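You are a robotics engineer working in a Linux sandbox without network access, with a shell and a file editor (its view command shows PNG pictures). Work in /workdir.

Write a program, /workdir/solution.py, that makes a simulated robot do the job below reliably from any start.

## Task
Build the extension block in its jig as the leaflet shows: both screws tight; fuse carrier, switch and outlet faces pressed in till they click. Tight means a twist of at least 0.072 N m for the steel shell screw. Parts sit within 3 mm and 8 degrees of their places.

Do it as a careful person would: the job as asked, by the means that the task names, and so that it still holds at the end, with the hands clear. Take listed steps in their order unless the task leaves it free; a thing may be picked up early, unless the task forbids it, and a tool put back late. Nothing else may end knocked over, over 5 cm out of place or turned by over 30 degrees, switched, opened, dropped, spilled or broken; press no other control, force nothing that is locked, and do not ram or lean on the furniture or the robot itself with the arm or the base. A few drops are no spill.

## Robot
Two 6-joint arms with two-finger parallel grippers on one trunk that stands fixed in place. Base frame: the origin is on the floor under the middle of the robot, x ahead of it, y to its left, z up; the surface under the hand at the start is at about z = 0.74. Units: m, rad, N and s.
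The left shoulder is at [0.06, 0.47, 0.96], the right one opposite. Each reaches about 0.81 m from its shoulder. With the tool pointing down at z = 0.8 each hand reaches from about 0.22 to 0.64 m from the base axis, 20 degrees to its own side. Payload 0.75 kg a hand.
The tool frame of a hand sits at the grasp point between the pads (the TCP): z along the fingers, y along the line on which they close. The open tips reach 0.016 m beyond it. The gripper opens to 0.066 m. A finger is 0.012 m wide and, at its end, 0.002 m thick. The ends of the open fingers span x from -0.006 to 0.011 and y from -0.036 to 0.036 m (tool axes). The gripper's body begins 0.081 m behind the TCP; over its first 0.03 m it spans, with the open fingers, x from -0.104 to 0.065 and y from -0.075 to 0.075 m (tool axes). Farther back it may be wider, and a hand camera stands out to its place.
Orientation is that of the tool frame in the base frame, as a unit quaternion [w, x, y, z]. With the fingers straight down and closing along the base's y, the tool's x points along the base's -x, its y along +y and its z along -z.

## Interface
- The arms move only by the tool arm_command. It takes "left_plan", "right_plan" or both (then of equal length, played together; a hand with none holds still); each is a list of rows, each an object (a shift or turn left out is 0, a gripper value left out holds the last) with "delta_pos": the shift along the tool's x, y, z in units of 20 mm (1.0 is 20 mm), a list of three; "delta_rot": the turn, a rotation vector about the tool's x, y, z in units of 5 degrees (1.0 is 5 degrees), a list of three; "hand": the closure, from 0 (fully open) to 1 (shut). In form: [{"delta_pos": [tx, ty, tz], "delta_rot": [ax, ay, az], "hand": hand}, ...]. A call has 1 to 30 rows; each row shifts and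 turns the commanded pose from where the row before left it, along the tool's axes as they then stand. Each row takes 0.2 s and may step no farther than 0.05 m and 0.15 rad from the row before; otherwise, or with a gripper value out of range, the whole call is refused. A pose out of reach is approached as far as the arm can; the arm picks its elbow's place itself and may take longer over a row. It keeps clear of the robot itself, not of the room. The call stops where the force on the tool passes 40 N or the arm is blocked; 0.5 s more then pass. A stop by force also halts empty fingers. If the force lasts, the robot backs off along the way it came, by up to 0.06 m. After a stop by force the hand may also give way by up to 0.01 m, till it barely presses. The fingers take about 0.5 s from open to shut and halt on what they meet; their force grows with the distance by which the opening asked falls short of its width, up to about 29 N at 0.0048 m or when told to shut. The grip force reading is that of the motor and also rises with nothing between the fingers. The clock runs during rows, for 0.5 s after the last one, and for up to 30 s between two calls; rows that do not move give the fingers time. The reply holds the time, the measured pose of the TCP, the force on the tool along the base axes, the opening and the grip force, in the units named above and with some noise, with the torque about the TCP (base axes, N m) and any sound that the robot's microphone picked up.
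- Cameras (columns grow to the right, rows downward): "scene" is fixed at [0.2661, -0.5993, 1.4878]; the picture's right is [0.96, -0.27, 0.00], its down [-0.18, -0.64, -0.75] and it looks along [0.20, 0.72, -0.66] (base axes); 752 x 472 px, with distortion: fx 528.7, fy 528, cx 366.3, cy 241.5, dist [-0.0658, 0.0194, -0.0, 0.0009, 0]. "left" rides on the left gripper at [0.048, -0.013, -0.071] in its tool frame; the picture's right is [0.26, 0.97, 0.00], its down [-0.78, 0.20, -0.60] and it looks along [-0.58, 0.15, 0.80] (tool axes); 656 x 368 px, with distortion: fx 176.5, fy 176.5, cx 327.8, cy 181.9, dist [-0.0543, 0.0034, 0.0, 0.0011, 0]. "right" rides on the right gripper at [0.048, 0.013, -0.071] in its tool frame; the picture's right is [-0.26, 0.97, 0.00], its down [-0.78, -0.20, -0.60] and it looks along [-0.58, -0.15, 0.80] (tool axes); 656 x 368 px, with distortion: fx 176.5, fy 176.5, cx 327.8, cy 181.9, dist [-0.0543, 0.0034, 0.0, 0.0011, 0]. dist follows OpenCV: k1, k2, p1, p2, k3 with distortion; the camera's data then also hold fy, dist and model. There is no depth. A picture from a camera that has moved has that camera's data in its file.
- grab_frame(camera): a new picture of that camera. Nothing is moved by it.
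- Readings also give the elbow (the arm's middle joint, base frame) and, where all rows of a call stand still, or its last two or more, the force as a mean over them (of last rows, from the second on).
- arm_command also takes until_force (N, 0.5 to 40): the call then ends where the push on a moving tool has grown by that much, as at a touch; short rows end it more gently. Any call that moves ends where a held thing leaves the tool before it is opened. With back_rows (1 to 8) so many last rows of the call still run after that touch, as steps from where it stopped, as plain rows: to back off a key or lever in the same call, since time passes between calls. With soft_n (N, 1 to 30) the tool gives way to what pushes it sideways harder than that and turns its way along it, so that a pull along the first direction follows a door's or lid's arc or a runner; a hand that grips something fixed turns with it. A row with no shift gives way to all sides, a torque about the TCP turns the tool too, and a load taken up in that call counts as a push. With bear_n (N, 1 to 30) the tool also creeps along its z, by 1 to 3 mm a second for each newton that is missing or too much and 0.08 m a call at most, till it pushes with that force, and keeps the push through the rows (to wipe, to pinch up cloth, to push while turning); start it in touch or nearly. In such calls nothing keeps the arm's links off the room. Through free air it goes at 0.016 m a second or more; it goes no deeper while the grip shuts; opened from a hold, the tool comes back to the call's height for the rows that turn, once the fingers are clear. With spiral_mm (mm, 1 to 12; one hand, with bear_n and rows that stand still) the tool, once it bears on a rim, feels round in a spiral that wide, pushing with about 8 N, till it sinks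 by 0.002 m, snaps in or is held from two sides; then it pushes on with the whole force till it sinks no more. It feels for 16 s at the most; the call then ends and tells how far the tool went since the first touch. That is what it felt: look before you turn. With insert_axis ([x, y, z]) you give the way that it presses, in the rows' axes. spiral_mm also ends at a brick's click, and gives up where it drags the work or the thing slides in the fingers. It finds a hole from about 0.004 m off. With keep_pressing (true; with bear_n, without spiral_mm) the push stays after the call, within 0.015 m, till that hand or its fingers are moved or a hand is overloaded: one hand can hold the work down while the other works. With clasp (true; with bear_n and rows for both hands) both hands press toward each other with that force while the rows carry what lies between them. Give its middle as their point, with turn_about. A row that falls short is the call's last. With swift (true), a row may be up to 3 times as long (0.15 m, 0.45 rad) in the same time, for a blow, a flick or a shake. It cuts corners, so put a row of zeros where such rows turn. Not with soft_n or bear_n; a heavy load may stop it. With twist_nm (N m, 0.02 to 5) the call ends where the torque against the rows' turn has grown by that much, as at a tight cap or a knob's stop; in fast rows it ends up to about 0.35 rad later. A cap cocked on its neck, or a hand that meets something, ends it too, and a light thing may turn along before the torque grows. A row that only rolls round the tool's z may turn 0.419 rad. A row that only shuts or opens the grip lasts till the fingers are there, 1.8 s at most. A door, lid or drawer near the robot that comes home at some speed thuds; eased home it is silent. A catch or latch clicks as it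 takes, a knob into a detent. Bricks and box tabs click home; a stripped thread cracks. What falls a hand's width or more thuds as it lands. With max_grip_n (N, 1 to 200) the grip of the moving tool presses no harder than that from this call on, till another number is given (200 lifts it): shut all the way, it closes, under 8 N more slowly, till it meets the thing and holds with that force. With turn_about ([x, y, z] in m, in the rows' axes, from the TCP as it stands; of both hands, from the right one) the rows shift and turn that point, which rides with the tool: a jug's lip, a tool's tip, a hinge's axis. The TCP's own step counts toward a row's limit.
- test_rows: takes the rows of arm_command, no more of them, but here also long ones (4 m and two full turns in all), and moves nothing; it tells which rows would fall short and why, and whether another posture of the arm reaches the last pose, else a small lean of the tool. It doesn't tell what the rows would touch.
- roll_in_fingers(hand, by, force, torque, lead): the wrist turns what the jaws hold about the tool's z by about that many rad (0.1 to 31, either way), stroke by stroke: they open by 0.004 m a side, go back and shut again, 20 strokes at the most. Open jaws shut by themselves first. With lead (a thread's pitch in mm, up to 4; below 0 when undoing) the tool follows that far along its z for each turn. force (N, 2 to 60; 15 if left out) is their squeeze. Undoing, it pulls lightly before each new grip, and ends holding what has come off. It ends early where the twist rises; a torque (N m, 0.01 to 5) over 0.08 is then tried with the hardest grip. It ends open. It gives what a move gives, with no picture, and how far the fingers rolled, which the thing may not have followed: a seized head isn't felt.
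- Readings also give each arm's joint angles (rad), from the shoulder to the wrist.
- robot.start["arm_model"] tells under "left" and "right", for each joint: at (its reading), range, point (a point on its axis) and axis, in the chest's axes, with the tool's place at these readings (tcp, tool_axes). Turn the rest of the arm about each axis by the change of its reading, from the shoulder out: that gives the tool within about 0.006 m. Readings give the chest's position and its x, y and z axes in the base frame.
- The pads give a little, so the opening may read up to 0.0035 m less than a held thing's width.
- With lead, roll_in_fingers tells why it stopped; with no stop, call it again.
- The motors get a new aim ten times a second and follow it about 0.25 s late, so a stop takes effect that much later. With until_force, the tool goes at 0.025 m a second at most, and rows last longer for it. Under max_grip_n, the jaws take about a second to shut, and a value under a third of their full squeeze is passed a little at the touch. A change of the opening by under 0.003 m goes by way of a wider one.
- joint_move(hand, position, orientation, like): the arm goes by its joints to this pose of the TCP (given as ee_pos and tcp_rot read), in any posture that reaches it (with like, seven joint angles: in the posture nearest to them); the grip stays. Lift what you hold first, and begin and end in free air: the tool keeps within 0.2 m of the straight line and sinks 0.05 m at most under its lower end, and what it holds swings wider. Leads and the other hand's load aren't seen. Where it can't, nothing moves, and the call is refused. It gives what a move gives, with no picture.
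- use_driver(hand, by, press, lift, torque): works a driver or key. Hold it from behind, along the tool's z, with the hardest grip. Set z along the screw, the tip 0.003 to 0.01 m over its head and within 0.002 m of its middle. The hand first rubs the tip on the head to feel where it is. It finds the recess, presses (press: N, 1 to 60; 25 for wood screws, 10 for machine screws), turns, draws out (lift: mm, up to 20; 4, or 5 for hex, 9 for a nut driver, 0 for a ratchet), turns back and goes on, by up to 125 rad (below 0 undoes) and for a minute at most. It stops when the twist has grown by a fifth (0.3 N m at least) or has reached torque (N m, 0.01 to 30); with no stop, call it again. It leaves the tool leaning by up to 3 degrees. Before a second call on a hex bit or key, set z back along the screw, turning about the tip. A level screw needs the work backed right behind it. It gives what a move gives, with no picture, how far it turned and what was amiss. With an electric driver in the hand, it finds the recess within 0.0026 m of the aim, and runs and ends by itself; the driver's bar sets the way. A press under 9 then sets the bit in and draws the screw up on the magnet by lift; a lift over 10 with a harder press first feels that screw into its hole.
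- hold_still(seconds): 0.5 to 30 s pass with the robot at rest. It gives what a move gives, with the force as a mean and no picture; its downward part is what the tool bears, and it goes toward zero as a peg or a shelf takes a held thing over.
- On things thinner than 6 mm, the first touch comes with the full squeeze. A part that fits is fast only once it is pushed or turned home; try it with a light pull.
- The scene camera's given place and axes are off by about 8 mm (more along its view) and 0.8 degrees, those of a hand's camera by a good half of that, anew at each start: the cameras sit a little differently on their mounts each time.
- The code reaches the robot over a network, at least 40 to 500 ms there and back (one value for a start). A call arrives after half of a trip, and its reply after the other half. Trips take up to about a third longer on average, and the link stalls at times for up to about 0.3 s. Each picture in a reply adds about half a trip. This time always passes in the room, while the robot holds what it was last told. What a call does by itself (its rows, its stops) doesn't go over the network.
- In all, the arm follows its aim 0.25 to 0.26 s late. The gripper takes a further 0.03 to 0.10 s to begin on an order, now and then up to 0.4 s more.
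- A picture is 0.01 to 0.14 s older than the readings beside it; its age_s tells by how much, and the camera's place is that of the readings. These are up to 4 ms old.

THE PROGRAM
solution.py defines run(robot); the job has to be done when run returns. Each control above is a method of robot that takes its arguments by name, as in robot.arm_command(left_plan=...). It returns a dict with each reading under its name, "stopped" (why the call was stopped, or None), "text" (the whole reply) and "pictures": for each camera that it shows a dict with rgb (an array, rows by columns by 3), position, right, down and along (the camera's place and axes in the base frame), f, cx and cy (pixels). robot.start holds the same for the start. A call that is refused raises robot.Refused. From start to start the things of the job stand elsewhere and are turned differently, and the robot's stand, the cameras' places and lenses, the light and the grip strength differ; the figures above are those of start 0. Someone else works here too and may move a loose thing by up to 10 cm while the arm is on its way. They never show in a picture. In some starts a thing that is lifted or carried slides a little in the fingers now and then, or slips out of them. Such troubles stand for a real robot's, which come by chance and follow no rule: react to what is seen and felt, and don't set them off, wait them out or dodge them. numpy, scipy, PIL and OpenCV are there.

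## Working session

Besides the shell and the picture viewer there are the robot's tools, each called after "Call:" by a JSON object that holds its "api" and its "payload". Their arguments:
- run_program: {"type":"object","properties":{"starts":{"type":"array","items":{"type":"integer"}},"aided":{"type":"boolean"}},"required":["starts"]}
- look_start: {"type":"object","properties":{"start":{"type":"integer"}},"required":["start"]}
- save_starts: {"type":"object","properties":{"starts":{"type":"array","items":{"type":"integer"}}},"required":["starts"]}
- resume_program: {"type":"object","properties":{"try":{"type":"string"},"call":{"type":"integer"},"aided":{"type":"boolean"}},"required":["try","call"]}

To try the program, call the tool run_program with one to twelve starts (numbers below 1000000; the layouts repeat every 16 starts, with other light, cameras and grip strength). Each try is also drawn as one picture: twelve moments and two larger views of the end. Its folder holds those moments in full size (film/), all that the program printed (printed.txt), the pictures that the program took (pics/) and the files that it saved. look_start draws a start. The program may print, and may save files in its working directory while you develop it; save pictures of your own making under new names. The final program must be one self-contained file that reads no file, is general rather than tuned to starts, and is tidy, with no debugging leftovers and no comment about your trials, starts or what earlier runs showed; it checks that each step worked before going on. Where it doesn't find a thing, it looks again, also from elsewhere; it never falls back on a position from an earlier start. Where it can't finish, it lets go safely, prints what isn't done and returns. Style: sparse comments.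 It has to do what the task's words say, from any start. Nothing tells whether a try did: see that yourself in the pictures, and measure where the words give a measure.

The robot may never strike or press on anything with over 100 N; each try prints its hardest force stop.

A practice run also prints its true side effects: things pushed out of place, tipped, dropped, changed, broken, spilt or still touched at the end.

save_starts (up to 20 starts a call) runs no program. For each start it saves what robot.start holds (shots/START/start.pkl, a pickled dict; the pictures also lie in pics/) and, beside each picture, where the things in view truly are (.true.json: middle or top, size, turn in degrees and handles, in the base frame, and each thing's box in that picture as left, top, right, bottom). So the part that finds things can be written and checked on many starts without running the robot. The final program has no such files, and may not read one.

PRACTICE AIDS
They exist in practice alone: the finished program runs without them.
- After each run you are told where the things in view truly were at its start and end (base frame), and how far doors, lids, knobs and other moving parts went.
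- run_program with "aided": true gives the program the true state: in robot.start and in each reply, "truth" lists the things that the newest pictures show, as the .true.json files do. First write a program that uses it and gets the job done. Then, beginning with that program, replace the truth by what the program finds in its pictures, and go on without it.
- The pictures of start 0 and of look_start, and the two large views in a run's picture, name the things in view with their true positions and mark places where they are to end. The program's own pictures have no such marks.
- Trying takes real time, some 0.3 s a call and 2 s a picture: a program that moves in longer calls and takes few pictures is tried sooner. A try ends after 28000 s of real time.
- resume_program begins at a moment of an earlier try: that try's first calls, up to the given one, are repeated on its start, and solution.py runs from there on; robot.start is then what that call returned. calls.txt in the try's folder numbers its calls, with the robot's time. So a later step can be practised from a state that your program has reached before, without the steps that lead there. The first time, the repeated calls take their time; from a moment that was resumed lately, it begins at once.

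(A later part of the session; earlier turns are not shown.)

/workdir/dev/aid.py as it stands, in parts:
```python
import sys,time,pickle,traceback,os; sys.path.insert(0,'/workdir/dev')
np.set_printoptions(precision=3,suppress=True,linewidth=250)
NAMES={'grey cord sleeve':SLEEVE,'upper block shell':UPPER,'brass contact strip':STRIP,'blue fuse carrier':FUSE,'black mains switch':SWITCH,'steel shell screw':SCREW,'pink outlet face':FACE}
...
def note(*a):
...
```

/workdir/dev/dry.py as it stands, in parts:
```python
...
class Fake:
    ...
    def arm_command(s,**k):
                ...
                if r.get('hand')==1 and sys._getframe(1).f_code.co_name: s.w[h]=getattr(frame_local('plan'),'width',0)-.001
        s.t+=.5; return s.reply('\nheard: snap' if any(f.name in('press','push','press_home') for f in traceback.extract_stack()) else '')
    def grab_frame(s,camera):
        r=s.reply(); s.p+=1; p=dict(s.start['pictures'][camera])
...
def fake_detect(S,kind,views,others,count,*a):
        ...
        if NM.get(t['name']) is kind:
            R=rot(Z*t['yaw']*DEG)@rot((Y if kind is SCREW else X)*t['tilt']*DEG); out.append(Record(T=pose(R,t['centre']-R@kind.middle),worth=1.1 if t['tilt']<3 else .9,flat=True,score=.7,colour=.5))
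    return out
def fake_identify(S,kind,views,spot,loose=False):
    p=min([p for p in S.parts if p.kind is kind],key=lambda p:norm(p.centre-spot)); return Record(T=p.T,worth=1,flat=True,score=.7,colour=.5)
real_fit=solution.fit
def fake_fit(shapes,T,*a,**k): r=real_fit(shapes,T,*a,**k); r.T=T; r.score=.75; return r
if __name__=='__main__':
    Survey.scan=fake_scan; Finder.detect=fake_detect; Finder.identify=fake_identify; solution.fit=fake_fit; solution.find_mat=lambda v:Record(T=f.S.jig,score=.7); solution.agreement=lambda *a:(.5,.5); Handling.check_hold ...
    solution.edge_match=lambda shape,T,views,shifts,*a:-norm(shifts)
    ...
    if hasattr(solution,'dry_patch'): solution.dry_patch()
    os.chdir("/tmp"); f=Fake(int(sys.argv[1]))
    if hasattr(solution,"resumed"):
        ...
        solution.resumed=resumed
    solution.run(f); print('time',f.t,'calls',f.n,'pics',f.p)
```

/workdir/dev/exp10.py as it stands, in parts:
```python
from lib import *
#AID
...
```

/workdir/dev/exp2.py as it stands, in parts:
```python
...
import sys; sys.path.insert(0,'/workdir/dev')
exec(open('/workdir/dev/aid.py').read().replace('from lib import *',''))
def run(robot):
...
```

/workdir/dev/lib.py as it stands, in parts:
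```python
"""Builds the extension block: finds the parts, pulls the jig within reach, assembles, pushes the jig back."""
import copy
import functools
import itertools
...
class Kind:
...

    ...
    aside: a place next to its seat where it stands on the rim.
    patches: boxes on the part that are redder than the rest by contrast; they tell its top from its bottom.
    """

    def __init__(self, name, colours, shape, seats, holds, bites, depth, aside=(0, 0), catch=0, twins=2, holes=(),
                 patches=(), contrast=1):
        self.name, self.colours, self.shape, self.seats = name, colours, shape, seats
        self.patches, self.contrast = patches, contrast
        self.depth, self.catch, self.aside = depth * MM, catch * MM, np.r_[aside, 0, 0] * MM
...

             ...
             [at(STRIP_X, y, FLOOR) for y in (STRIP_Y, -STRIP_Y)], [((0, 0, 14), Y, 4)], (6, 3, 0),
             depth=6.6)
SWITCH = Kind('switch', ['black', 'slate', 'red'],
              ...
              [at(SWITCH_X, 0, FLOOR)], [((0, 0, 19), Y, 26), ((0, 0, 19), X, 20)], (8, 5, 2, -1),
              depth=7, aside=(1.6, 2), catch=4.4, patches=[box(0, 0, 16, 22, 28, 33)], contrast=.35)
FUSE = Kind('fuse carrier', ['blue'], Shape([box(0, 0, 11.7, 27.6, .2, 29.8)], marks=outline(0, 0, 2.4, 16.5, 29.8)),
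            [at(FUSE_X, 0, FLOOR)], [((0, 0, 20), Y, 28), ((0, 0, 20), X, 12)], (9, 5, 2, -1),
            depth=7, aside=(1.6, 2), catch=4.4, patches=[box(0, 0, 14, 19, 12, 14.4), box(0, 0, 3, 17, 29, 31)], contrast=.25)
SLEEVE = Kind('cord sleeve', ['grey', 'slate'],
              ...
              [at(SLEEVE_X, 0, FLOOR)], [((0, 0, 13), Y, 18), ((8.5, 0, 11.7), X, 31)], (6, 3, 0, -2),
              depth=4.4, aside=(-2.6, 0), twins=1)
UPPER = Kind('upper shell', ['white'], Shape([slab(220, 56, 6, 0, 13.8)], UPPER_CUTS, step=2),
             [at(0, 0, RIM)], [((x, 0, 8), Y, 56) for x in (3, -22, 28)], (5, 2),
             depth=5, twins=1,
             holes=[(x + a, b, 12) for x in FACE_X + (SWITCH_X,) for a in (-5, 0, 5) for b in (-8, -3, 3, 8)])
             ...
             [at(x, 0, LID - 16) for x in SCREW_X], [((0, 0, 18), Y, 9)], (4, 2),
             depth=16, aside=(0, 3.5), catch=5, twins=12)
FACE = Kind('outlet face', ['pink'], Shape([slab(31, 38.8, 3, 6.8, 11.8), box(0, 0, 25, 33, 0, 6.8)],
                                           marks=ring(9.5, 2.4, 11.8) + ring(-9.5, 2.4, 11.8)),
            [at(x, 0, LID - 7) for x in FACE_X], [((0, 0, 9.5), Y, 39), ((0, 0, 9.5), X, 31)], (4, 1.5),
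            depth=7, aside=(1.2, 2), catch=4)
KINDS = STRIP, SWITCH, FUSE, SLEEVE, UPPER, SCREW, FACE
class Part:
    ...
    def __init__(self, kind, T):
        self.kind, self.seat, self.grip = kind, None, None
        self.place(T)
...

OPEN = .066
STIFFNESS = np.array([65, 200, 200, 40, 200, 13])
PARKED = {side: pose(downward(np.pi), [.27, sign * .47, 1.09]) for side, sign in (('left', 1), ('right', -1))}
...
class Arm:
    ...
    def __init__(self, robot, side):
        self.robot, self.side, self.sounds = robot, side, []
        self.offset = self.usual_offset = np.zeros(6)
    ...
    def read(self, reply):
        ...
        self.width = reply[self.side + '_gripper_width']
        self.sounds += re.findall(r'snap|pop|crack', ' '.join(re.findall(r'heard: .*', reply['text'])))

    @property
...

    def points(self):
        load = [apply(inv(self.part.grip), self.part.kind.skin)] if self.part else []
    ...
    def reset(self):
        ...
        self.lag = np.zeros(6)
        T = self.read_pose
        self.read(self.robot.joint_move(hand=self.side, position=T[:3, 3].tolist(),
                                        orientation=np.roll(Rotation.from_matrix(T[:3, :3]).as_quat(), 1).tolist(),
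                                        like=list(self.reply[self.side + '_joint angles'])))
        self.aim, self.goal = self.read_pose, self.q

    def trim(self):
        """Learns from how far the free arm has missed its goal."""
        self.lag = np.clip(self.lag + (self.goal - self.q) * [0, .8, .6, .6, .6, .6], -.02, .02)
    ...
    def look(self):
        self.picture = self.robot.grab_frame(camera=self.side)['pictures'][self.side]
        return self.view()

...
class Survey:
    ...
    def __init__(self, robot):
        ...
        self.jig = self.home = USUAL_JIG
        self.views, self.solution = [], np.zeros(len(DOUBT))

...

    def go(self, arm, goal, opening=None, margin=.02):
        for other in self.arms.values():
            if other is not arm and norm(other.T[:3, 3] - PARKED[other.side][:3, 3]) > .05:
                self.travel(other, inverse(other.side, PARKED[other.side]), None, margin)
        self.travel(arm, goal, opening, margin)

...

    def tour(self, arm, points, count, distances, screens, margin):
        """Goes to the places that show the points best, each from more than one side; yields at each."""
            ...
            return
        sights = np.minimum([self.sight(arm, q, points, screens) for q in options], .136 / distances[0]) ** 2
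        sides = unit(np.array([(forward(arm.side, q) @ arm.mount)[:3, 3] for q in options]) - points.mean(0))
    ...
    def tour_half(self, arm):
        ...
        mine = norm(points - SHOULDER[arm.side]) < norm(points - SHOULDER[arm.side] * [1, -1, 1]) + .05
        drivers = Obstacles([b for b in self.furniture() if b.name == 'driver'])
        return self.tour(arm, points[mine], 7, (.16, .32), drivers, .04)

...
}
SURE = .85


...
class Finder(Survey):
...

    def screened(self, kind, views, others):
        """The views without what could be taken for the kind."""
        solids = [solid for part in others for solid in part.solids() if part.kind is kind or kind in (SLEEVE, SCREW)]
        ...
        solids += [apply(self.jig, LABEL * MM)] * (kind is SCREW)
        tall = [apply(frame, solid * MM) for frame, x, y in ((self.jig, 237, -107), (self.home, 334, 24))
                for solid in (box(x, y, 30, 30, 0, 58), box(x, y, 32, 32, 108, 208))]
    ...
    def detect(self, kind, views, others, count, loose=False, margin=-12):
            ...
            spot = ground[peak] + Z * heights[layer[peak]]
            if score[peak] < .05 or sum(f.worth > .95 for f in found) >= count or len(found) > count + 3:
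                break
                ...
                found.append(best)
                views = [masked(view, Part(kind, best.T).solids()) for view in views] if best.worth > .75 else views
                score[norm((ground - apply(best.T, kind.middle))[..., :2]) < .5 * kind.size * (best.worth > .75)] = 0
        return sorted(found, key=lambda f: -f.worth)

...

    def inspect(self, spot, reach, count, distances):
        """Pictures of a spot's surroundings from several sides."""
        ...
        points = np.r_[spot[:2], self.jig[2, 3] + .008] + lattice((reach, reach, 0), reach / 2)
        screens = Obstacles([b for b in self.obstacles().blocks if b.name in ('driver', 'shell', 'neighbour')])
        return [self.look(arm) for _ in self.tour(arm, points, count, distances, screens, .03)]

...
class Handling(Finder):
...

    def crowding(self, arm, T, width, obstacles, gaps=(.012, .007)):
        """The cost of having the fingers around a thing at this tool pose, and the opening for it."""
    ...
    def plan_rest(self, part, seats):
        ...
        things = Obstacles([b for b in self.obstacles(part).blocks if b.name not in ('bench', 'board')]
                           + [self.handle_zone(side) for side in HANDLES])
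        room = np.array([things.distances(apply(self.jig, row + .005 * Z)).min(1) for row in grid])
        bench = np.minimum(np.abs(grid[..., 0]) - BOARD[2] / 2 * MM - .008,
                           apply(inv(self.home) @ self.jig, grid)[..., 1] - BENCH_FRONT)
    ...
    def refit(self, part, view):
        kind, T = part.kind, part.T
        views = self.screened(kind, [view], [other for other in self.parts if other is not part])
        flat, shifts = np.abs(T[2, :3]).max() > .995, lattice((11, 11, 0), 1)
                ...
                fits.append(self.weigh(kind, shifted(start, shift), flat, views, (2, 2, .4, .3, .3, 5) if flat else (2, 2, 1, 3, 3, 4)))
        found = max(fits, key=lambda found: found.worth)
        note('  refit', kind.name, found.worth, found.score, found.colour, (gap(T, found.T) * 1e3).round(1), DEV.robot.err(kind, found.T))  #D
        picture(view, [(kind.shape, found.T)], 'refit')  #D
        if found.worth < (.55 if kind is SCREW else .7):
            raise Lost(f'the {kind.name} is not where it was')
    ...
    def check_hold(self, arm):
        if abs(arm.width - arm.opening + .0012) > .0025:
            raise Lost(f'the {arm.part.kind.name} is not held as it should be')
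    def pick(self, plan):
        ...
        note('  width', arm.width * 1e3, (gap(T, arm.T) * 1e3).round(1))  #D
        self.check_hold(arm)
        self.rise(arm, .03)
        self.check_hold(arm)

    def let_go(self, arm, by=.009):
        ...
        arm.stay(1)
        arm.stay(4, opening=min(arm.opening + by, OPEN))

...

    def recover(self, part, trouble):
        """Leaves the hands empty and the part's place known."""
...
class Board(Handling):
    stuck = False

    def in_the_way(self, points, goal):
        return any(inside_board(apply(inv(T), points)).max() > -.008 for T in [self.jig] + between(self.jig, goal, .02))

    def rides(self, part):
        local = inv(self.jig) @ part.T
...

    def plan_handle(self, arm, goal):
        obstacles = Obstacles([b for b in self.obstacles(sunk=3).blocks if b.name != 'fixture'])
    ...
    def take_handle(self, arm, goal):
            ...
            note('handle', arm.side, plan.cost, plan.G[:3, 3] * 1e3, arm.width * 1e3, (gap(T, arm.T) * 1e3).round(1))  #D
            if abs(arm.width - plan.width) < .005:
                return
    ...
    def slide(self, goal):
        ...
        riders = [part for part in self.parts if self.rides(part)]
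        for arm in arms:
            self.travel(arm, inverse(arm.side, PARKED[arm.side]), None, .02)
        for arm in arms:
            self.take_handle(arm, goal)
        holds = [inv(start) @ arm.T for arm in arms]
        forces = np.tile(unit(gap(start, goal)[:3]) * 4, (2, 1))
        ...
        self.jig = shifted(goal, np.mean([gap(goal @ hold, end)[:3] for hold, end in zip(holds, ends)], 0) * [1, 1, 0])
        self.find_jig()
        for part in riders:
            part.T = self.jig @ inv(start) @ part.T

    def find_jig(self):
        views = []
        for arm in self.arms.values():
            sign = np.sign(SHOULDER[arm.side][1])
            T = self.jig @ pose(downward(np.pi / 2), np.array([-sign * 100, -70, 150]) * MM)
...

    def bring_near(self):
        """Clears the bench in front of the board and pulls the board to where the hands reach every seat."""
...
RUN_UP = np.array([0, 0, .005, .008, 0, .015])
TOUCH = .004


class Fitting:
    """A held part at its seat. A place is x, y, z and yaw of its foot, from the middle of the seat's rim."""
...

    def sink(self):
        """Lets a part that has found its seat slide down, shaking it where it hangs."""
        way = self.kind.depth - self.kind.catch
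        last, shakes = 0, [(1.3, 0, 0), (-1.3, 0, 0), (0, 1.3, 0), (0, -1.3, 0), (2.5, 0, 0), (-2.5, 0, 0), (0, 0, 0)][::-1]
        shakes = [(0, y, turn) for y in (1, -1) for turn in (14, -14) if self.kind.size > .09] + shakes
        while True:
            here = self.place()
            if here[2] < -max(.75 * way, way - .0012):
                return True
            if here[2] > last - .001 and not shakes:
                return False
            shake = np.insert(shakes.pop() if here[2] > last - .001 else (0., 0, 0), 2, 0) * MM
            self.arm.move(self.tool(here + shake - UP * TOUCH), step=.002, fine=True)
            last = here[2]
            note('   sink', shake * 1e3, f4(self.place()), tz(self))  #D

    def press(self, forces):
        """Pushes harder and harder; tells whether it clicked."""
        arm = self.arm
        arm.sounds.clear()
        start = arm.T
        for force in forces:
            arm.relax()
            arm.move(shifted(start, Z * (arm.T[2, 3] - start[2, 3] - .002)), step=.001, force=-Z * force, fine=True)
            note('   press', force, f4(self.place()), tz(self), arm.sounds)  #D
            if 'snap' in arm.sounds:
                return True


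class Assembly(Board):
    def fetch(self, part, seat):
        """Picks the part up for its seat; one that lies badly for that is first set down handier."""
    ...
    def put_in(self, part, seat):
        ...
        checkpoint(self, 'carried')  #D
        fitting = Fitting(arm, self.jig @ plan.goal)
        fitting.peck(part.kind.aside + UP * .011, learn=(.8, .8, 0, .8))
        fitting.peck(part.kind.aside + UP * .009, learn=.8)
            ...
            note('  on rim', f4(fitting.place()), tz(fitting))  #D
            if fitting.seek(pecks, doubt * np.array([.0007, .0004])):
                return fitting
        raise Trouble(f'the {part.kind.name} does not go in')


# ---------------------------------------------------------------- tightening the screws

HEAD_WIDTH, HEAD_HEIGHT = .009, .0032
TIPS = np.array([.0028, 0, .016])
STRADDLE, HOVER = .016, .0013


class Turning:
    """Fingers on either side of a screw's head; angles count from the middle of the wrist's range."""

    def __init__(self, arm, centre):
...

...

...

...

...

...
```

```bash
cd /workdir; cp -r src src_old_018; python3 - <<'E'
def edit(p,*pairs):
    s=open(p).read()
    for a,b in pairs:
        if isinstance(a,tuple):
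            i=s.index(a[0]); j=s.index(a[1],i) if a[1] else len(s); s=s[:i]+b+s[j:]
        else:
            assert a in s,(p,a); s=s.replace(a,b)
    open(p,'w').write(s)
open('dev/ed.py','w').write('''def edit(p,*pairs):
    p='/workdir/src/'+p; s=open(p).read()
    for a,b in pairs:
        if isinstance(a,tuple):
            i=s.index(a[0]); j=s.index(a[1],i) if a[1] else len(s); s=s[:i]+b+s[j:]
        else:
            assert a in s,(p,a); s=s.replace(a,b)
    open(p,'w').write(s)
''')
edit('src/15_parts.py',
("""    patches: boxes""","""    sure: the worth of a fit to the pictures that leaves no doubt.
    patches: boxes"""),
("holds, bites, depth, aside=(0, 0)","holds, bites, depth, sure, aside=(0, 0)"),
("self.patches, self.contrast = patches, contrast","self.sure, self.patches, self.contrast = sure, patches, contrast"),
("depth=6.6)","depth=6.6, sure=1)"),
("depth=7, aside=(1.6, 2), catch=4.4, patches=[box(0, 0, 16","depth=7, sure=1.18, aside=(1.6, 2), catch=4.4, patches=[box(0, 0, 16"),
("depth=7, aside=(1.6, 2), catch=4.4, patches=[box(0, 0, 14","depth=7, sure=1.15, aside=(1.6, 2), catch=4.4,\n            patches=[box(0, 0, 14"),
("depth=4.4, aside","depth=4.4, sure=.97, aside"),("depth=5, twins=1","depth=5, sure=1.02, twins=1"),("depth=16, aside","depth=16, sure=.9, aside"),
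("(4, 1.5),\n            depth=7, aside","(3, 1),\n            depth=7, sure=1.1, aside"),
("""is the pose of the tool that holds it, in the part's frame.\"\"\"""","""is the pose of the tool that holds it, in the part's frame; misses are where grips failed.\"\"\""""),
("self.kind, self.seat, self.grip = kind, None, None","self.kind, self.seat, self.grip, self.misses = kind, None, None, []"))
edit('src/40_arm.py',
("""        self.sounds += re.findall(r'snap|pop|crack', ' '.join(re.findall(r'heard: .*', reply['text'])))
""","""        self.listen(reply)

    def listen(self, reply):
        for sound in re.findall(r'snap|pop', ' '.join(re.findall(r'heard: .*', reply.get('text', '')))):
            self.clicked = sound == 'snap'
"""),
("self.robot, self.side, self.sounds = robot, side, []","self.robot, self.side, self.clicked = robot, side, False"),
("""        self.picture = self.robot.grab_frame(camera=self.side)['pictures'][self.side]
""","""        reply = self.robot.grab_frame(camera=self.side)
        self.picture = reply['pictures'][self.side]
        self.listen(reply)
"""),
(("        T = self.read_pose\n        self.read(self.robot.joint_move","    def trim"),"""        T = self.read_pose
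        with contextlib.suppress(self.robot.Refused):
            self.read(self.robot.joint_move(hand=self.side, position=T[:3, 3].tolist(),
                                            orientation=np.roll(Rotation.from_matrix(T[:3, :3]).as_quat(), 1).tolist(),
                                            like=list(self.reply[self.side + '_joint angles'])))
            self.aim, self.goal = self.read_pose, self.q

"""),
("""    def points(self):""","""    def holds(self, width, tolerance=.0025):
        return abs(self.width + PAD_GIVE - width) < tolerance

    def points(self):"""),
("OPEN = .066\n","OPEN, PAD_GIVE = .066, .0012\n"))
edit('src/00_geometry.py',("import copy\n","import contextlib\nimport copy\n"))
edit('src/50_survey.py',
("""    def go(self, arm, goal, opening=None, margin=.02):
        for other in self.arms.values():
            if other is not arm and norm(other.T[:3, 3] - PARKED[other.side][:3, 3]) > .05:
                self.travel(other, inverse(other.side, PARKED[other.side]), None, margin)
""","""    def nearest_arm(self, point):
        return min(self.arms.values(), key=lambda arm: norm(point - SHOULDER[arm.side]))

    def park(self, but=None, margin=.02):
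        for arm in self.arms.values():
            if arm is not but and norm(arm.T[:3, 3] - PARKED[arm.side][:3, 3]) > .05:
                self.travel(arm, inverse(arm.side, PARKED[arm.side]), None, margin)

    def go(self, arm, goal, opening=None, margin=.02):
        self.park(arm, margin)
"""),
("    def tour(self, arm, points, count, distances, screens, margin):","    def tour(self, arm, points, count, distances, margin):"),
("""        sights = np.minimum([self.sight""","""        screens = Obstacles([b for b in self.obstacles().blocks if b.name in ('driver', 'shell', 'neighbour')])
        sights = np.minimum([self.sight"""),
("""        drivers = Obstacles([b for b in self.furniture() if b.name == 'driver'])
        return self.tour(arm, points[mine], 7, (.16, .32), drivers, .04)""","""        return self.tour(arm, points[mine], 7, (.16, .32), .04)"""))
edit('src/55_finding.py',
("SURE = .85\n",""),
("""    def screened(self, kind, views, others):
        \"\"\"The views without what could be taken for the kind.\"\"\"""","""    def screened(self, kind, views, others, spot=None):
        \"\"\"The views without what could be taken for the kind, unless it lies under the spot.\"\"\""""),
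("""        tall = [apply""","""        if spot is not None:
            solids = [solid for solid in solids if not ((solid.min(0) < spot) & (spot < solid.max(0)))[:2].all()]
        tall = [apply"""),
("sum(f.worth > .95 for f in found)","sum(f.worth > kind.sure for f in found)"),
("""                views = [masked(view, Part(kind, best.T).solids()) for view in views] if best.worth > .75 else views
                score[norm((ground - apply(best.T, kind.middle))[..., :2]) < .5 * kind.size * (best.worth > .75)] = 0
""","""            if best and best.worth > kind.sure - .25:
                views = [masked(view, Part(kind, best.T).solids()) for view in views]
                score[norm((ground - apply(best.T, kind.middle))[..., :2]) < .5 * kind.size] = 0
"""),
(("    def inspect(self",None),'''    def others(self, part):
        return [other for other in self.parts if other is not part]

    def inspect(self, spot, reach, distances):
        """Pictures of a spot's surroundings from three sides."""
        arm = self.nearest_arm(spot)
        points = np.r_[spot[:2], self.jig[2, 3] + .008] + lattice((reach, reach, 0), reach / 2)
        return [self.look(arm) for _ in self.tour(arm, points, 3, distances, .03)]

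    def examine(self, part, spot, loose):
        """Identifies the part from close by; a doubtful fit gets more pictures."""
        kind, views = part.kind, []
        spot = np.r_[spot[:2], min(spot[2], self.jig[2, 3] + .025)]
        for _ in range(2):
            views += self.inspect(spot, 400 * kind.size + 8, (.12 + .3 * kind.size, .17 + .3 * kind.size))
            found = self.identify(kind, self.screened(kind, views, self.others(part), spot), spot, loose)
            note('  find', kind.name, found and (found.worth, found.score, found.colour), found and DEV.robot.err(kind, found.T))  #D
            [picture(view, [(kind.shape, found.T)], 'find') for view in views[-3:] if found]  #D
            if not found:
                break
            spot = apply(found.T, kind.middle)
            found.worth -= .1 * sum(norm(spot - miss) < .006 for miss in part.misses[:-1])
            if not kind.sure - .35 < found.worth < kind.sure - .05:
                break
        return found, views

    def find(self, part, views=(), spots=None):
        """Looks for a part until close pictures confirm it: where it was, then around there, then everywhere."""
        kind, views, loose = part.kind, list(views), not views
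        spots, tried, fits = [part.centre] if spots is None else spots, [], []
        for scope in 'near', 'wide', None:
            for spot in spots:
                found, close = self.examine(part, spot, loose)
                if found and found.worth > kind.sure - .13:
                    return part.place(found.T)
                views, tried, fits = views + close, tried + [spot], fits + [found] * bool(found)
            if scope == 'near':
                views += self.inspect(part.centre, 120, (.17, .28))
            elif scope == 'wide':
                views = [self.look(arm) for arm in self.arms.values() for _ in self.tour_half(arm)]
            spots = [apply(found.T, kind.middle) for found in self.detect(kind, views, self.others(part), 1, loose, 0)
                     if found.worth > kind.sure - .45] if scope else []
            spots = [spot for spot in spots if all(norm(spot - old) > .008 for old in tried)][:2 + (scope == 'wide')]
        if not fits or best_of(fits).worth < kind.sure - .35:
            raise Trouble(f'the {kind.name} was not found')
        part.place(best_of(fits).T)

    def take_stock(self):
        doubts = []
        for kind in FACE, FUSE, SWITCH, STRIP, UPPER, SLEEVE, SCREW:
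            count = len(kind.seats)
            found = self.detect(kind, self.views, self.parts, count)
            spare = [apply(f.T, kind.middle) for f in found[count:count + 2]]
            for k in range(count):
                part = Part(kind, found[k].T if k < len(found) else self.jig @ at(*FREE_MIDDLE))
                self.parts.append(part)
                note('stock', kind.name, k < len(found) and (round(found[k].worth, 2), found[k].flat), DEV.robot.err(kind, part.T))  #D
                if k >= len(found) or found[k].worth < kind.sure or part.T[2, 2] < .99:
                    doubts.append((part, [part.centre] + spare))
        for view in self.views:
            view.cache.clear()
        for part, spots in doubts:
            with contextlib.suppress(Trouble):
                self.find(part, self.views, spots)
        self.views = []

    def review(self):
        """Looks whether the loose parts still lie where they did, and finds those that don't."""
        loose, views = [part for part in self.parts if part.seat is None], []
        for arm in self.arms.values():
            points = np.array([part.centre for part in loose if self.nearest_arm(part.centre) is arm])
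            if len(points):
                views += [self.look(arm) for _ in self.tour(arm, points, min(1 + len(points) // 2, 3), (.18, .3), .04)]
        for part in loose:
            seen = agreement(part.kind, part.T, self.screened(part.kind, views, self.others(part), part.centre))[0]
            note('review', part.kind.name, seen, DEV.robot.err(part.kind, part.T))  #D
            if seen < .12:
                with contextlib.suppress(Trouble):
                    self.find(part)
'''))
edit('src/10_shapes.py',("LABEL = ","FREE_MIDDLE = 0, -107\nLABEL = "))
edit('src/60_handling.py',
("""    def crowding(""","""    def lid_zone(self):
        return around(self.jig, box(*FREE_MIDDLE, 232, 64, 0, 30))

    def rides(self, part):
        local = inv(self.jig) @ part.T
        return (apply(local, part.kind.shape.corners)[:, 2].min() > -.003
                and inside_board(apply(local, part.kind.middle)) > (.025 if part.kind is UPPER else .006))

    def crowding("""),
("""                           + [self.handle_zone(side) for side in HANDLES])
""","""                           + [self.handle_zone(side) for side in HANDLES]
                           + [self.lid_zone() for other in self.others(part) if other.kind is UPPER and not self.rides(other)])
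"""),
("views = self.screened(kind, [view], [other for other in self.parts if other is not part])","views = self.screened(kind, [view], self.others(part), part.centre)"),
("found = max(fits, key=lambda found: found.worth)\n        note('  refit'","found = best_of(fits)\n        note('  refit'"),
("if found.worth < (.55 if kind is SCREW else .7):","if found.worth < kind.sure - .3:"),
("if abs(arm.width - arm.opening + .0012) > .0025:","if not arm.holds(arm.opening):"),
("""        self.check_hold(arm)
        self.rise(arm, .03)
""","""        if not arm.holds(plan.width):
            part.misses.append(part.centre)
        self.check_hold(arm)
        self.rise(arm, .03)
"""),
(("    def recover(self",None),'''    def free_hands(self):
        """Sets down what a hand holds and takes the hands up; tells whether a part's place is unknown after that."""
        unknown = False
        for arm in self.arms.values():
            if arm.part and arm.holds(arm.opening):
                self.rise(arm, .03)
                plan = self.plan_rest(arm.part, arm.part.kind.seats)
                if plan.cost < np.inf:
                    with contextlib.suppress(Trouble):
                        self.set_down(plan)
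            if arm.part:
                unknown = True
                if arm.width > .002:
                    arm.feel_down(arm.T[2, 3] - self.jig[2, 3] + .01)
                self.let_go(arm, .012)
            if arm.T[2, 3] < self.jig[2, 3] + .06:
                self.rise(arm, .04)
        return unknown

    def recover(self, part, trouble):
        note('TROUBLE', trouble)  #D
        if (self.free_hands() or isinstance(trouble, Lost)) and part:
            with contextlib.suppress(Trouble):
                self.find(part)

    def shift(self, part, seats):
        plan = self.plan_rest(part, seats)
        self.pick(plan)
        self.set_down(plan)
'''),
("""        arm.stay(4, opening=min(arm.opening + by, OPEN))""","""        arm.stay(4, opening=min(max(arm.opening, arm.width) + by, OPEN))"""))
edit('src/70_board.py',
("    stuck = False\n\n",""),
(("    def rides(self","    def plan_handle"),""),
("if abs(arm.width - plan.width) < .005:","if arm.holds(plan.width, .005):"),
("""        for arm in arms:
            self.travel(arm, inverse(arm.side, PARKED[arm.side]), None, .02)
        for arm in arms:
            self.take_handle(arm, goal)
""","""        self.park()
        self.take_handle(arms[0], goal)
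        try:
            self.take_handle(arms[1], goal)
        except Trouble:
            self.release_handle(arms[0])
            raise
"""),
("""        self.find_jig()
        for part in riders:
            part.T = self.jig @ inv(start) @ part.T
""","""        for part in riders:
            part.T = self.jig @ inv(start) @ part.T
        start = self.jig
        self.find_jig()
        for part in riders:
            part.T = self.jig @ inv(start) @ part.T
"""),
(("    def bring_near",None),'''    def within(self, zone):
        return [part for part in self.parts if part.kind not in (STRIP, UPPER) and part.seat is None
                and Obstacles([zone]).distances(apply(part.T, part.kind.skin)).min() < .012]

    def hindrances(self, goal):
        """The parts to be moved before the board can slide: in its way, in the upper shell's, or at the handles."""
        parts = [part for part in self.parts if not self.rides(part) and self.in_the_way(apply(part.T, part.kind.skin), goal)]
        for part in parts:
            if part.kind is UPPER and self.plan_rest(part, UPPER.seats).cost > 5:
                return self.within(self.lid_zone()) or parts
        for arm in self.arms.values():
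            if not parts and self.plan_handle(arm, goal).cost > 6:
                parts = self.within(self.handle_zone(arm.side))
        return parts

    def move_board(self, goal):
        failed, reviewed = [], False
        while norm(gap(self.jig, goal)[:3]) > .015:
            part = max(self.hindrances(goal), key=lambda part: part.kind.size - failed.count(part), default=None)
            if failed.count(part) > 5:
                raise Trouble(f'the {part.kind.name} could not be cleared away' if part else 'the board does not slide')
            failed.append(part)
            try:
                if part:
                    self.shift(part, part.kind.seats)
                elif reviewed:
                    self.slide(goal)
                else:
                    reviewed = self.review() or True
            except Trouble as trouble:
                self.recover(part, trouble)
'''))
edit('src/80_assembly.py',
("TOUCH = .004\n","TOUCH = .004\nTIPS = np.array([.0028, 0, .016])\nPRESSES = {SWITCH: (4, 6, 8, 11, 14, 18), FUSE: (4, 6, 8, 11, 14, 18), FACE: (3, 6, 9)}\n"),
(("    def sink(self","class Assembly"),'''    def sink(self):
        """Lets a part that has found its seat slide down; where it hangs, it is eased up and tried a little aside."""
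        arm, way = self.arm, self.kind.depth - self.kind.catch
        entry, last, hangs = self.place(), 0, 0
        while True:
            here = self.place()
            if norm((here - entry)[:2]) > .004 or hangs > 9:
                return False
            if here[2] < -max(.75 * way, way - .0012):
                return True
            if here[2] < last - .001:
                arm.move(self.tool(here - UP * TOUCH), step=.002, fine=True)
            else:
                hangs += 1
                aside = np.r_[level(2.4 * hangs)[:2] * .0012, 0, RANDOM.normal() * .012 * (self.kind.size > .09)]
                spot = entry + aside + UP * (here[2] - entry[2])
                arm.move(self.tool(spot + UP * .0015), self.tool(spot - UP * .003), step=.0015, fine=True)
            last = min(here[2], last)
            note('   sink', hangs, f4(self.place()), tz(self))  #D

    def press(self):
        """Pushes harder and harder, until it clicks."""
        arm, start = self.arm, self.arm.T
        for force in PRESSES.get(self.kind, (1, 3)):
            if not arm.clicked:
                arm.relax()
                arm.move(shifted(start, Z * (arm.T[2, 3] - start[2, 3] - .002)), step=.001, force=-Z * force, fine=True)
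                note('   press', force, f4(self.place()), tz(self), arm.clicked)  #D


'''),
("""        fitting = Fitting(arm, self.jig @ plan.goal)
""","""        fitting, arm.clicked = Fitting(arm, self.jig @ plan.goal), False
"""),
("""            if fitting.seek(pecks""","""            if part.T[2, 2] < np.cos(9 * DEG):
                break
            if fitting.seek(pecks"""),
("""        raise Trouble(f'the {part.kind.name} does not go in')
""","""        raise Trouble(f'the {part.kind.name} does not go in')

    def press_face(self, arm, face):
        \"\"\"Presses on a face with the shut fingertips.\"\"\"
        R = arm.T[:3, :3]
        T = pose(R, apply(face.T, FACE.high * Z) - R @ TIPS)
        self.lower(arm, shifted(T, .005 * Z), opening=0)
        for force in 4, 7, 10, 14, 18:
            if not arm.clicked:
                arm.move(T, step=.001, force=-Z * force, fine=True)
                note('  top', force, (gap(T, arm.T)[:3] * 1e3).round(1), DEV.robot.rel(face), arm.clicked)  #D
        self.rise(arm, .03)

    def seat_pose(self, kind, seat):
        return self.jig @ shifted(seat, Z * kind.catch * (kind is SCREW))

    def looks_seated(self, part, view):
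        \"\"\"Whether the picture, or failing that a closer search, shows the part in its seat.\"\"\"
        kind, T = part.kind, part.T
        found = self.weigh(kind, T, True, [view], (1, 1, 1, .5, .5, 1))
        note('DONE', kind.name, DEV.robot.rel(part), found.worth, found.score, found.colour, (gap(T, found.T) * 1e3).round(1))  #D
        picture(view, [(kind.shape, found.T)], 'done')  #D
        if found.worth > kind.sure - .2:
            return True
        found = self.examine(part, part.centre, True)[0]
        return bool(found) and any(norm(step[:3]) < .003 and norm(step[3:]) < 16 * DEG
                                   for twin in kind.twins for step in [gap(T @ twin, found.T)])

    def fit_part(self, part, seat):
        fitting = self.put_in(part, seat)
        arm, kind = fitting.arm, part.kind
        note('IN', kind.name, f4(fitting.place()), tz(fitting))  #D
        fitting.press()
        if kind in (SWITCH, FUSE) and not arm.clicked:
            raise Trouble(f'the {kind.name} does not click')
        self.let_go(arm)
        self.rise(arm, .03)
        part.T, part.seat = self.seat_pose(kind, seat), seat
        if kind is FACE and not arm.clicked:
            self.look(arm, True)
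            self.press_face(arm, part)
        note('SEATED', kind.name, DEV.robot.rel(part), arm.clicked)  #D
        if not (arm.clicked if kind in PRESSES else self.looks_seated(part, self.look(arm, True))):
            raise Lost(f'the {kind.name} is not in its seat')

    def install(self, kind, seat):
        tried = []
        for attempt in range(8):
            part = min((part for part in self.parts if part.kind is kind and part.seat is None),
                       key=lambda part: min(self.plan_seating(part, seat).cost, 6) + 3 * tried.count(part)
                       + norm(part.centre - (self.jig @ seat)[:3, 3]))
            tried.append(part)
            try:
                self.fit_part(part, seat)
                checkpoint(self, kind.name)  #D
                return part
            except Trouble as trouble:
                part.seat = None
                self.recover(part, trouble)
                if attempt in (2, 5):
                    self.review()
        raise Trouble(f'the {kind.name} could not be put in')
"""))
open('src/85_screws.py','w').write('''

# ---------------------------------------------------------------- tightening the screws

HEAD_WIDTH, HEAD_HEIGHT = .009, .0032
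STRADDLE, HOVER, STROKE = .016, .0013, 1.8
TIGHT = .08


class Turning:
    """Fingers on either side of a screw's head; angles count from the middle of the wrist's range."""

    def __init__(self, arm, centre):
        self.arm, self.centre, self.miss = arm, centre, np.zeros(3)
        self.axes = min((downward(yaw) for yaw in np.arange(0, 360, 5) * DEG),
                        key=lambda R: abs(inverse(arm.side, pose(R, centre + .016 * Z))[5]))

    def tool(self, angle, height):
        R = self.axes @ rot(Z * angle)
        return pose(R, self.centre + Z * height - self.miss - R @ TIPS)

    def angle(self):
        return yaw_of(self.axes.T @ forward(self.arm.side, self.arm.goal)[:3, :3])

    def tips(self):
        return apply(self.arm.T, TIPS) - self.centre

    def path(self, angle, *heights, step=.13):
        """Rolls to the angle at the first height, then goes on to the others."""
        angles = np.linspace(self.angle(), angle, 2 + int(abs(angle - self.angle()) / step))
        poses = [self.tool(a, heights[0]) for a in angles] + [self.tool(angle, h) for h in heights[1:]]
        return [inverse(self.arm.side, self.arm.without_waist(T)) for T in poses]

    def grip(self, angle, tolerance):
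        """Rolls the open fingers back and shuts them; tells whether they hold the head."""
        for _ in range(5):
            self.arm.play(self.path(angle, .005, .004, .003, .002, HOVER))
            off = self.tips() - HOVER * Z
            self.miss += np.clip(off, -.003, .003) * .7
            note('   regrip', (off * 1e3).round(1))  #D
            if -.0009 < off[2] < tolerance and norm(off) < .003:
                break
        self.arm.stay(4, opening=0)
        return self.arm.holds(HEAD_WIDTH, .002)

    def turn(self, angle, step=.13, twist=TIGHT):
        """Tells whether the twist stopped the roll."""
        arm = self.arm
        stopped = arm.play(self.path(angle, HOVER, step=step), force=-1.5 * Z, twist_nm=twist)
        note('  turn', twist, self.angle(), 'w', arm.width * 1e3, 'tq', arm.reply[arm.side + '_torque'][2], arm.reply[arm.side + '_grip_force'], (self.tips() * 1e3).round(1), DEV.robot.rel(self.part))  #D
        return bool(stopped and 'twist' in stopped)

    def release(self):
        self.arm.stay(3, opening=STRADDLE, force=-2 * Z)

    def head_is_down(self):
        """Feels the head's height with the shut fingertips."""
        arm = self.arm
        arm.play(self.path(0, .003, .007, .012))
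        arm.stay(3, opening=0)
        arm.trim()
        arm.move(self.tool(0, .008), step=.002, fine=True)
        down = arm.feel_down(.008) and self.tips()[2] < HEAD_HEIGHT + .0018
        note('  head', self.tips()[2] * 1e3, down)  #D
        arm.move(self.tool(0, .012), step=.003, fine=True)
        arm.stay(3, opening=STRADDLE)
        return down


class Screwing(Assembly):
    def straddle(self, screw):
        """Brings the open fingers down around the head, until they touch the upper shell."""
        centre = apply(self.jig @ screw.seat, .016 * Z)
        turning = Turning(self.nearest_arm(centre), centre)
        turning.part = screw  #D
        arm = turning.arm
        self.go(arm, inverse(arm.side, turning.tool(0, .028)), STRADDLE, .012)
        arm.reset()
        arm.stay(1)
        self.look(arm, True)
        self.lower(arm, turning.tool(0, .004))
        if not arm.feel_down(.008) or abs(turning.tips()[2]) > .0028:
            raise Trouble('the fingers did not get around the screw')
        note('straddle', (turning.tips() * 1e3).round(1))  #D
        turning.centre = centre + Z * turning.tips()[2]
        return turning

    def tighten(self, screw):
        """Rolls the screw in with the hardest grip until the twist stops two strokes in a row."""
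        turning, stops, misses = self.straddle(screw), 0, 0
        for stroke in range(22):
            held = turning.grip(-STROKE, .0018 if stroke < 7 and not stops else .0007)
            misses = 0 if held else misses + 1
            if held:
                if stroke == 2:  #D
                    for k, twist in enumerate((.06, .04, .03, .02)): turning.turn(-STROKE + .7 * (k + 1), twist=twist)  #D
                stops = (stops + 1) * (turning.turn(.5 - STROKE, .04) if stops else turning.turn(STROKE))
            turning.release()
            if misses > 2:
                raise Lost('the fingers do not find the screw')
            if stops > 1 or stroke == 16:  #D
                for twist in (.04, .06, .07, .08, .09, .1, .11):  #D
                    if turning.grip(-.3, .0007): turning.turn(.3, .04, twist)  #D
                    turning.release()  #D
                break  #D
            if stops > 1:
                break
        down = turning.head_is_down()
        self.rise(turning.arm, .03)
        note('TIGHT', stops, DEV.robot.rel(screw))  #D
        stops = 2  #D
        if not down or stops < 2:
            raise Trouble('the screw is not tight')
        screw.T = self.jig @ screw.seat

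    def fasten(self, screw):
        for _ in range(4):
            try:
                return self.tighten(screw)
            except Trouble as trouble:
                note('TROUBLE', trouble)  #D
                self.free_hands()
                if not self.looks_seated(screw, self.look(self.nearest_arm(screw.centre), True)):
                    seat, screw.seat = screw.seat, None
                    self.find(screw)
                    self.install(SCREW, seat)
        raise Trouble('a screw could not be tightened')
''')
open('src/90_job.py','w').write('''

# ---------------------------------------------------------------- the job

class Job(Screwing):
    def build(self, steps):
        """Works through the steps, striking each one off when it is done."""
        self.scan()
        self.take_stock()
        checkpoint(self, 'stock')  #D
        self.move_board(self.working_pose())
        checkpoint(self, 'near')  #D
        self.work(steps)

    def work(self, steps):
        while steps:
            action, kind, seat = steps[0]
            if action == 'fit':
                self.install(kind, seat)
            else:
                self.fasten(next(part for part in self.parts if part.seat is seat))
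                checkpoint(self, 'tight')  #D
            del steps[0]

    def leave(self):
        self.free_hands()
        try:
            self.move_board(self.home)
        finally:
            self.park()


def leaflet_steps():
    return [(action, kind, seat) for kind in KINDS for action in ('fit', 'tighten')[:1 + (kind is SCREW)]
            for seat in kind.seats]


def run(robot):
    robot = Truth(Rec(robot))  #D
    job, steps = Job(robot), leaflet_steps()
    DEV.S = job  #D
    try:
        job.build(steps)
    except (Trouble, robot.Refused) as trouble:
        note(traceback.format_exc())  #D
        print(f'Stopped: {trouble}. Not done:', ', '.join(f'{action} {kind.name}' for action, kind, _ in steps))
    try:
        job.leave()
    except (Trouble, robot.Refused) as trouble:
        note(traceback.format_exc())  #D
        print(f'The board may not be back in its place: {trouble}.')
    note('END', len(steps), (gap(job.home, job.jig) * 1e3).round(1))  #D
''')
E
cd dev; cat > build.py <<'E'
"""build.py [dev|final|expN]"""
import glob,sys,re
src=''.join(open(f).read() for f in sorted(glob.glob('/workdir/src/[0-9]*.py'))).rstrip()+'\n'
open('/workdir/dev/lib.py','w').write(src)
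aid=open('/workdir/dev/aid.py').read()
if len(sys.argv)>1:
    if sys.argv[1]=='final': out=''.join(l for l in src.splitlines(True) if not l.rstrip().endswith('#D'))
    elif sys.argv[1]=='dev': out=src+'\n\n'+aid
    else: out=src+'\n\n'+open(f'/workdir/dev/{sys.argv[1]}.py').read().replace('#AID',aid).replace('from lib import *','')
    compile(out,'solution','exec'); open('/workdir/solution.py','w').write(out)
E
sed -i "s|^np.set_printoptions|from rec import Rec\nnp.set_printoptions|" aid.py
python3 - <<'E'
s=open('dry.py').read()
s=s.replace("worth=1.1 if t['tilt']<3 else .9","worth=1.3").replace("Record(T=p.T,worth=1,","Record(T=p.T,worth=1.3,").replace("solution.agreement=lambda *a:(.5,.5); Handling.check_hold=lambda *a:None","solution.agreement=lambda *a:(.7,.5); Arm.holds=lambda *a:True; Arm.feel_down=fake_feel; Turning.head_is_down=lambda s:True")
s=s.replace("if __name__=='__main__':","""def fake_feel(s,most):
    if sys._getframe(1).f_code.co_name=='straddle': s.move(shifted(s.T,-.004*Z))
    return True
if __name__=='__main__':""")
s=s.replace("""        s.t+=.5; return s.reply('\\nheard: snap' if any(f.name in('press','push','press_home') for f in traceback.extract_stack()) else '')""","""        s.t+=.5; r=s.reply('\\nheard: snap' if frame_local('force') is not None and any(f.name=='press' for f in traceback.extract_stack()) else '')
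        if 'twist_nm' in k and frame_local('stroke')>3: r['stopped']='twist'
        return r""")
s=s.replace('os.chdir("/tmp"); f=','os.makedirs(f"/tmp/dry{sys.argv[1]}",exist_ok=True); os.chdir(f"/tmp/dry{sys.argv[1]}"); solution.Rec=lambda r:r; solution.picture=lambda *a:0; solution.checkpoint=lambda S,t:note("CHECKPOINT",t); f=')
s=s.replace("print('time',f.t,","print(sys.argv[1],'cpu',round(time.process_time()),'time',round(f.t),")
open('dry.py','w').write(s)
E
python3 build.py dev; timeout 550 python3 dry.py 14 & timeout 550 python3 dry.py 5; wait; grep -E "TROUBLE|Trace|Error|END" /tmp/dry{5,14}/log.txt | head -20
```

```text
14 cpu 38 time 1235 calls 698 pics 75
Stopped: the outlet face could not be put in. Not done: fit outlet face
5 cpu 43 time 1247 calls 716 pics 78
/tmp/dry5/log.txt:[646 1124s c39] TROUBLE no way to grip the outlet face
/tmp/dry5/log.txt:[646 1124s c39] TROUBLE no way to grip the outlet face
/tmp/dry5/log.txt:[646 1124s c39] TROUBLE no way to grip the outlet face
/tmp/dry5/log.txt:[648 1127s c39] TROUBLE no way to grip the outlet face
/tmp/dry5/log.txt:[648 1127s c39] TROUBLE no way to grip the outlet face
/tmp/dry5/log.txt:[648 1127s c40] TROUBLE no way to grip the outlet face
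/tmp/dry5/log.txt:[650 1129s c40] TROUBLE no way to grip the outlet face
/tmp/dry5/log.txt:[650 1129s c40] TROUBLE no way to grip the outlet face
/tmp/dry5/log.txt:[650 1129s c40] Traceback (most recent call last):
/tmp/dry5/log.txt:[716 1247s c43] END 1 [0.1 0.1 0.  0.  0.  0. ]
/tmp/dry14/log.txt:[698 1235s c38] END 0 [0.1 0.1 0.  0.  0.  0. ]
```

```bash
cd /workdir/dev; cat > dryall.sh <<'E'
cd /workdir/dev; echo "$@" | tr ' ' '\n' | xargs -P2 -I{} sh -c 'timeout 280 python3 dry.py {} 2>&1 | tail -3 | tr "\n" " "; echo "L{} shifts $(grep -c "set down" /tmp/dry{}/log.txt) $(grep TROUBLE /tmp/dry{}/log.txt | cut -d] -f2 | sort | uniq -c | tr -s " \n" " ") costs $(grep -E "\] pick" /tmp/dry{}/log.txt | sed -E "s/.*pick (.*) (left|right) cost ([0-9.]+).*/\1:\3/" | awk -F: "\$2>3" | tr "\n" " ")"'
E
sh dryall.sh 0 1 2 3 4 6 7 8 9 10 11 12 13 15
```

```text
Stopped: the switch could not be cleared away. Not done: fit contact strip, fit contact strip, fit switch, fit fuse carrier, fit cord sleeve, fit upper shell, fit screw, fit screw, tighten screw, tighten screw, fit outlet face, fit outlet face, fit outlet face 0 cpu 19 time 243 calls 137 pics 31 L0 shifts 4  6 TROUBLE no way to grip the switch  costs 
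1 cpu 44 time 1240 calls 718 pics 80 L1 shifts 4  costs 
Stopped: the switch could not be cleared away. Not done: fit contact strip, fit contact strip, fit switch, fit fuse carrier, fit cord sleeve, fit upper shell, fit screw, fit screw, tighten screw, tighten screw, fit outlet face, fit outlet face, fit outlet face 3 cpu 15 time 208 calls 112 pics 26 L3 shifts 3  6 TROUBLE no way to grip the cord sleeve 6 TROUBLE no way to grip the switch  costs fuse carrier:3.6 
2 cpu 42 time 1238 calls 715 pics 77 L2 shifts 4  costs 
6 cpu 33 time 1398 calls 797 pics 89 L6 shifts 7  costs switch:6.21 
Stopped: the outlet face could not be put in. Not done: fit outlet face 4 cpu 42 time 1206 calls 689 pics 75 L4 shifts 3  8 TROUBLE no way to grip the outlet face  costs 
Stopped: the outlet face could not be put in. Not done: fit outlet face 8 cpu 30 time 1251 calls 710 pics 79 L8 shifts 4  8 TROUBLE no way to grip the outlet face  costs switch:3.17 screw:3.37 
7 cpu 46 time 1266 calls 730 pics 80 L7 shifts 4  costs 
Stopped: the screw could not be cleared away. Not done: fit contact strip, fit contact strip, fit switch, fit fuse carrier, fit cord sleeve, fit upper shell, fit screw, fit screw, tighten screw, tighten screw, fit outlet face, fit outlet face, fit outlet face 9 cpu 13 time 190 calls 105 pics 23 L9 shifts 3  6 TROUBLE no way to grip the screw  costs 
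Stopped: the fuse carrier could not be put in. Not done: fit fuse carrier, fit cord sleeve, fit upper shell, fit screw, fit screw, tighten screw, tighten screw, fit outlet face, fit outlet face, fit outlet face 10 cpu 36 time 739 calls 446 pics 80 L10 shifts 7  8 TROUBLE no way to grip the fuse carrier  costs outlet face:3.4 
11 cpu 35 time 1345 calls 780 pics 85 L11 shifts 7  costs upper shell:3.03 
Stopped: the fuse carrier could not be cleared away. Not done: fit contact strip, fit contact strip, fit switch, fit fuse carrier, fit cord sleeve, fit upper shell, fit screw, fit screw, tighten screw, tighten screw, fit outlet face, fit outlet face, fit outlet face 13 cpu 13 time 197 calls 110 pics 26 L13 shifts 3  6 TROUBLE no way to grip the fuse carrier  costs 
Stopped: the switch could not be cleared away. Not done: fit contact strip, fit contact strip, fit switch, fit fuse carrier, fit cord sleeve, fit upper shell, fit screw, fit screw, tighten screw, tighten screw, fit outlet face, fit outlet face, fit outlet face 12 cpu 14 time 287 calls 160 pics 33 L12 shifts 5  6 TROUBLE no way to grip the screw 6 TROUBLE no way to grip the switch  costs 
15 cpu 46 time 1286 calls 757 pics 81 L15 shifts 6  costs 
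```

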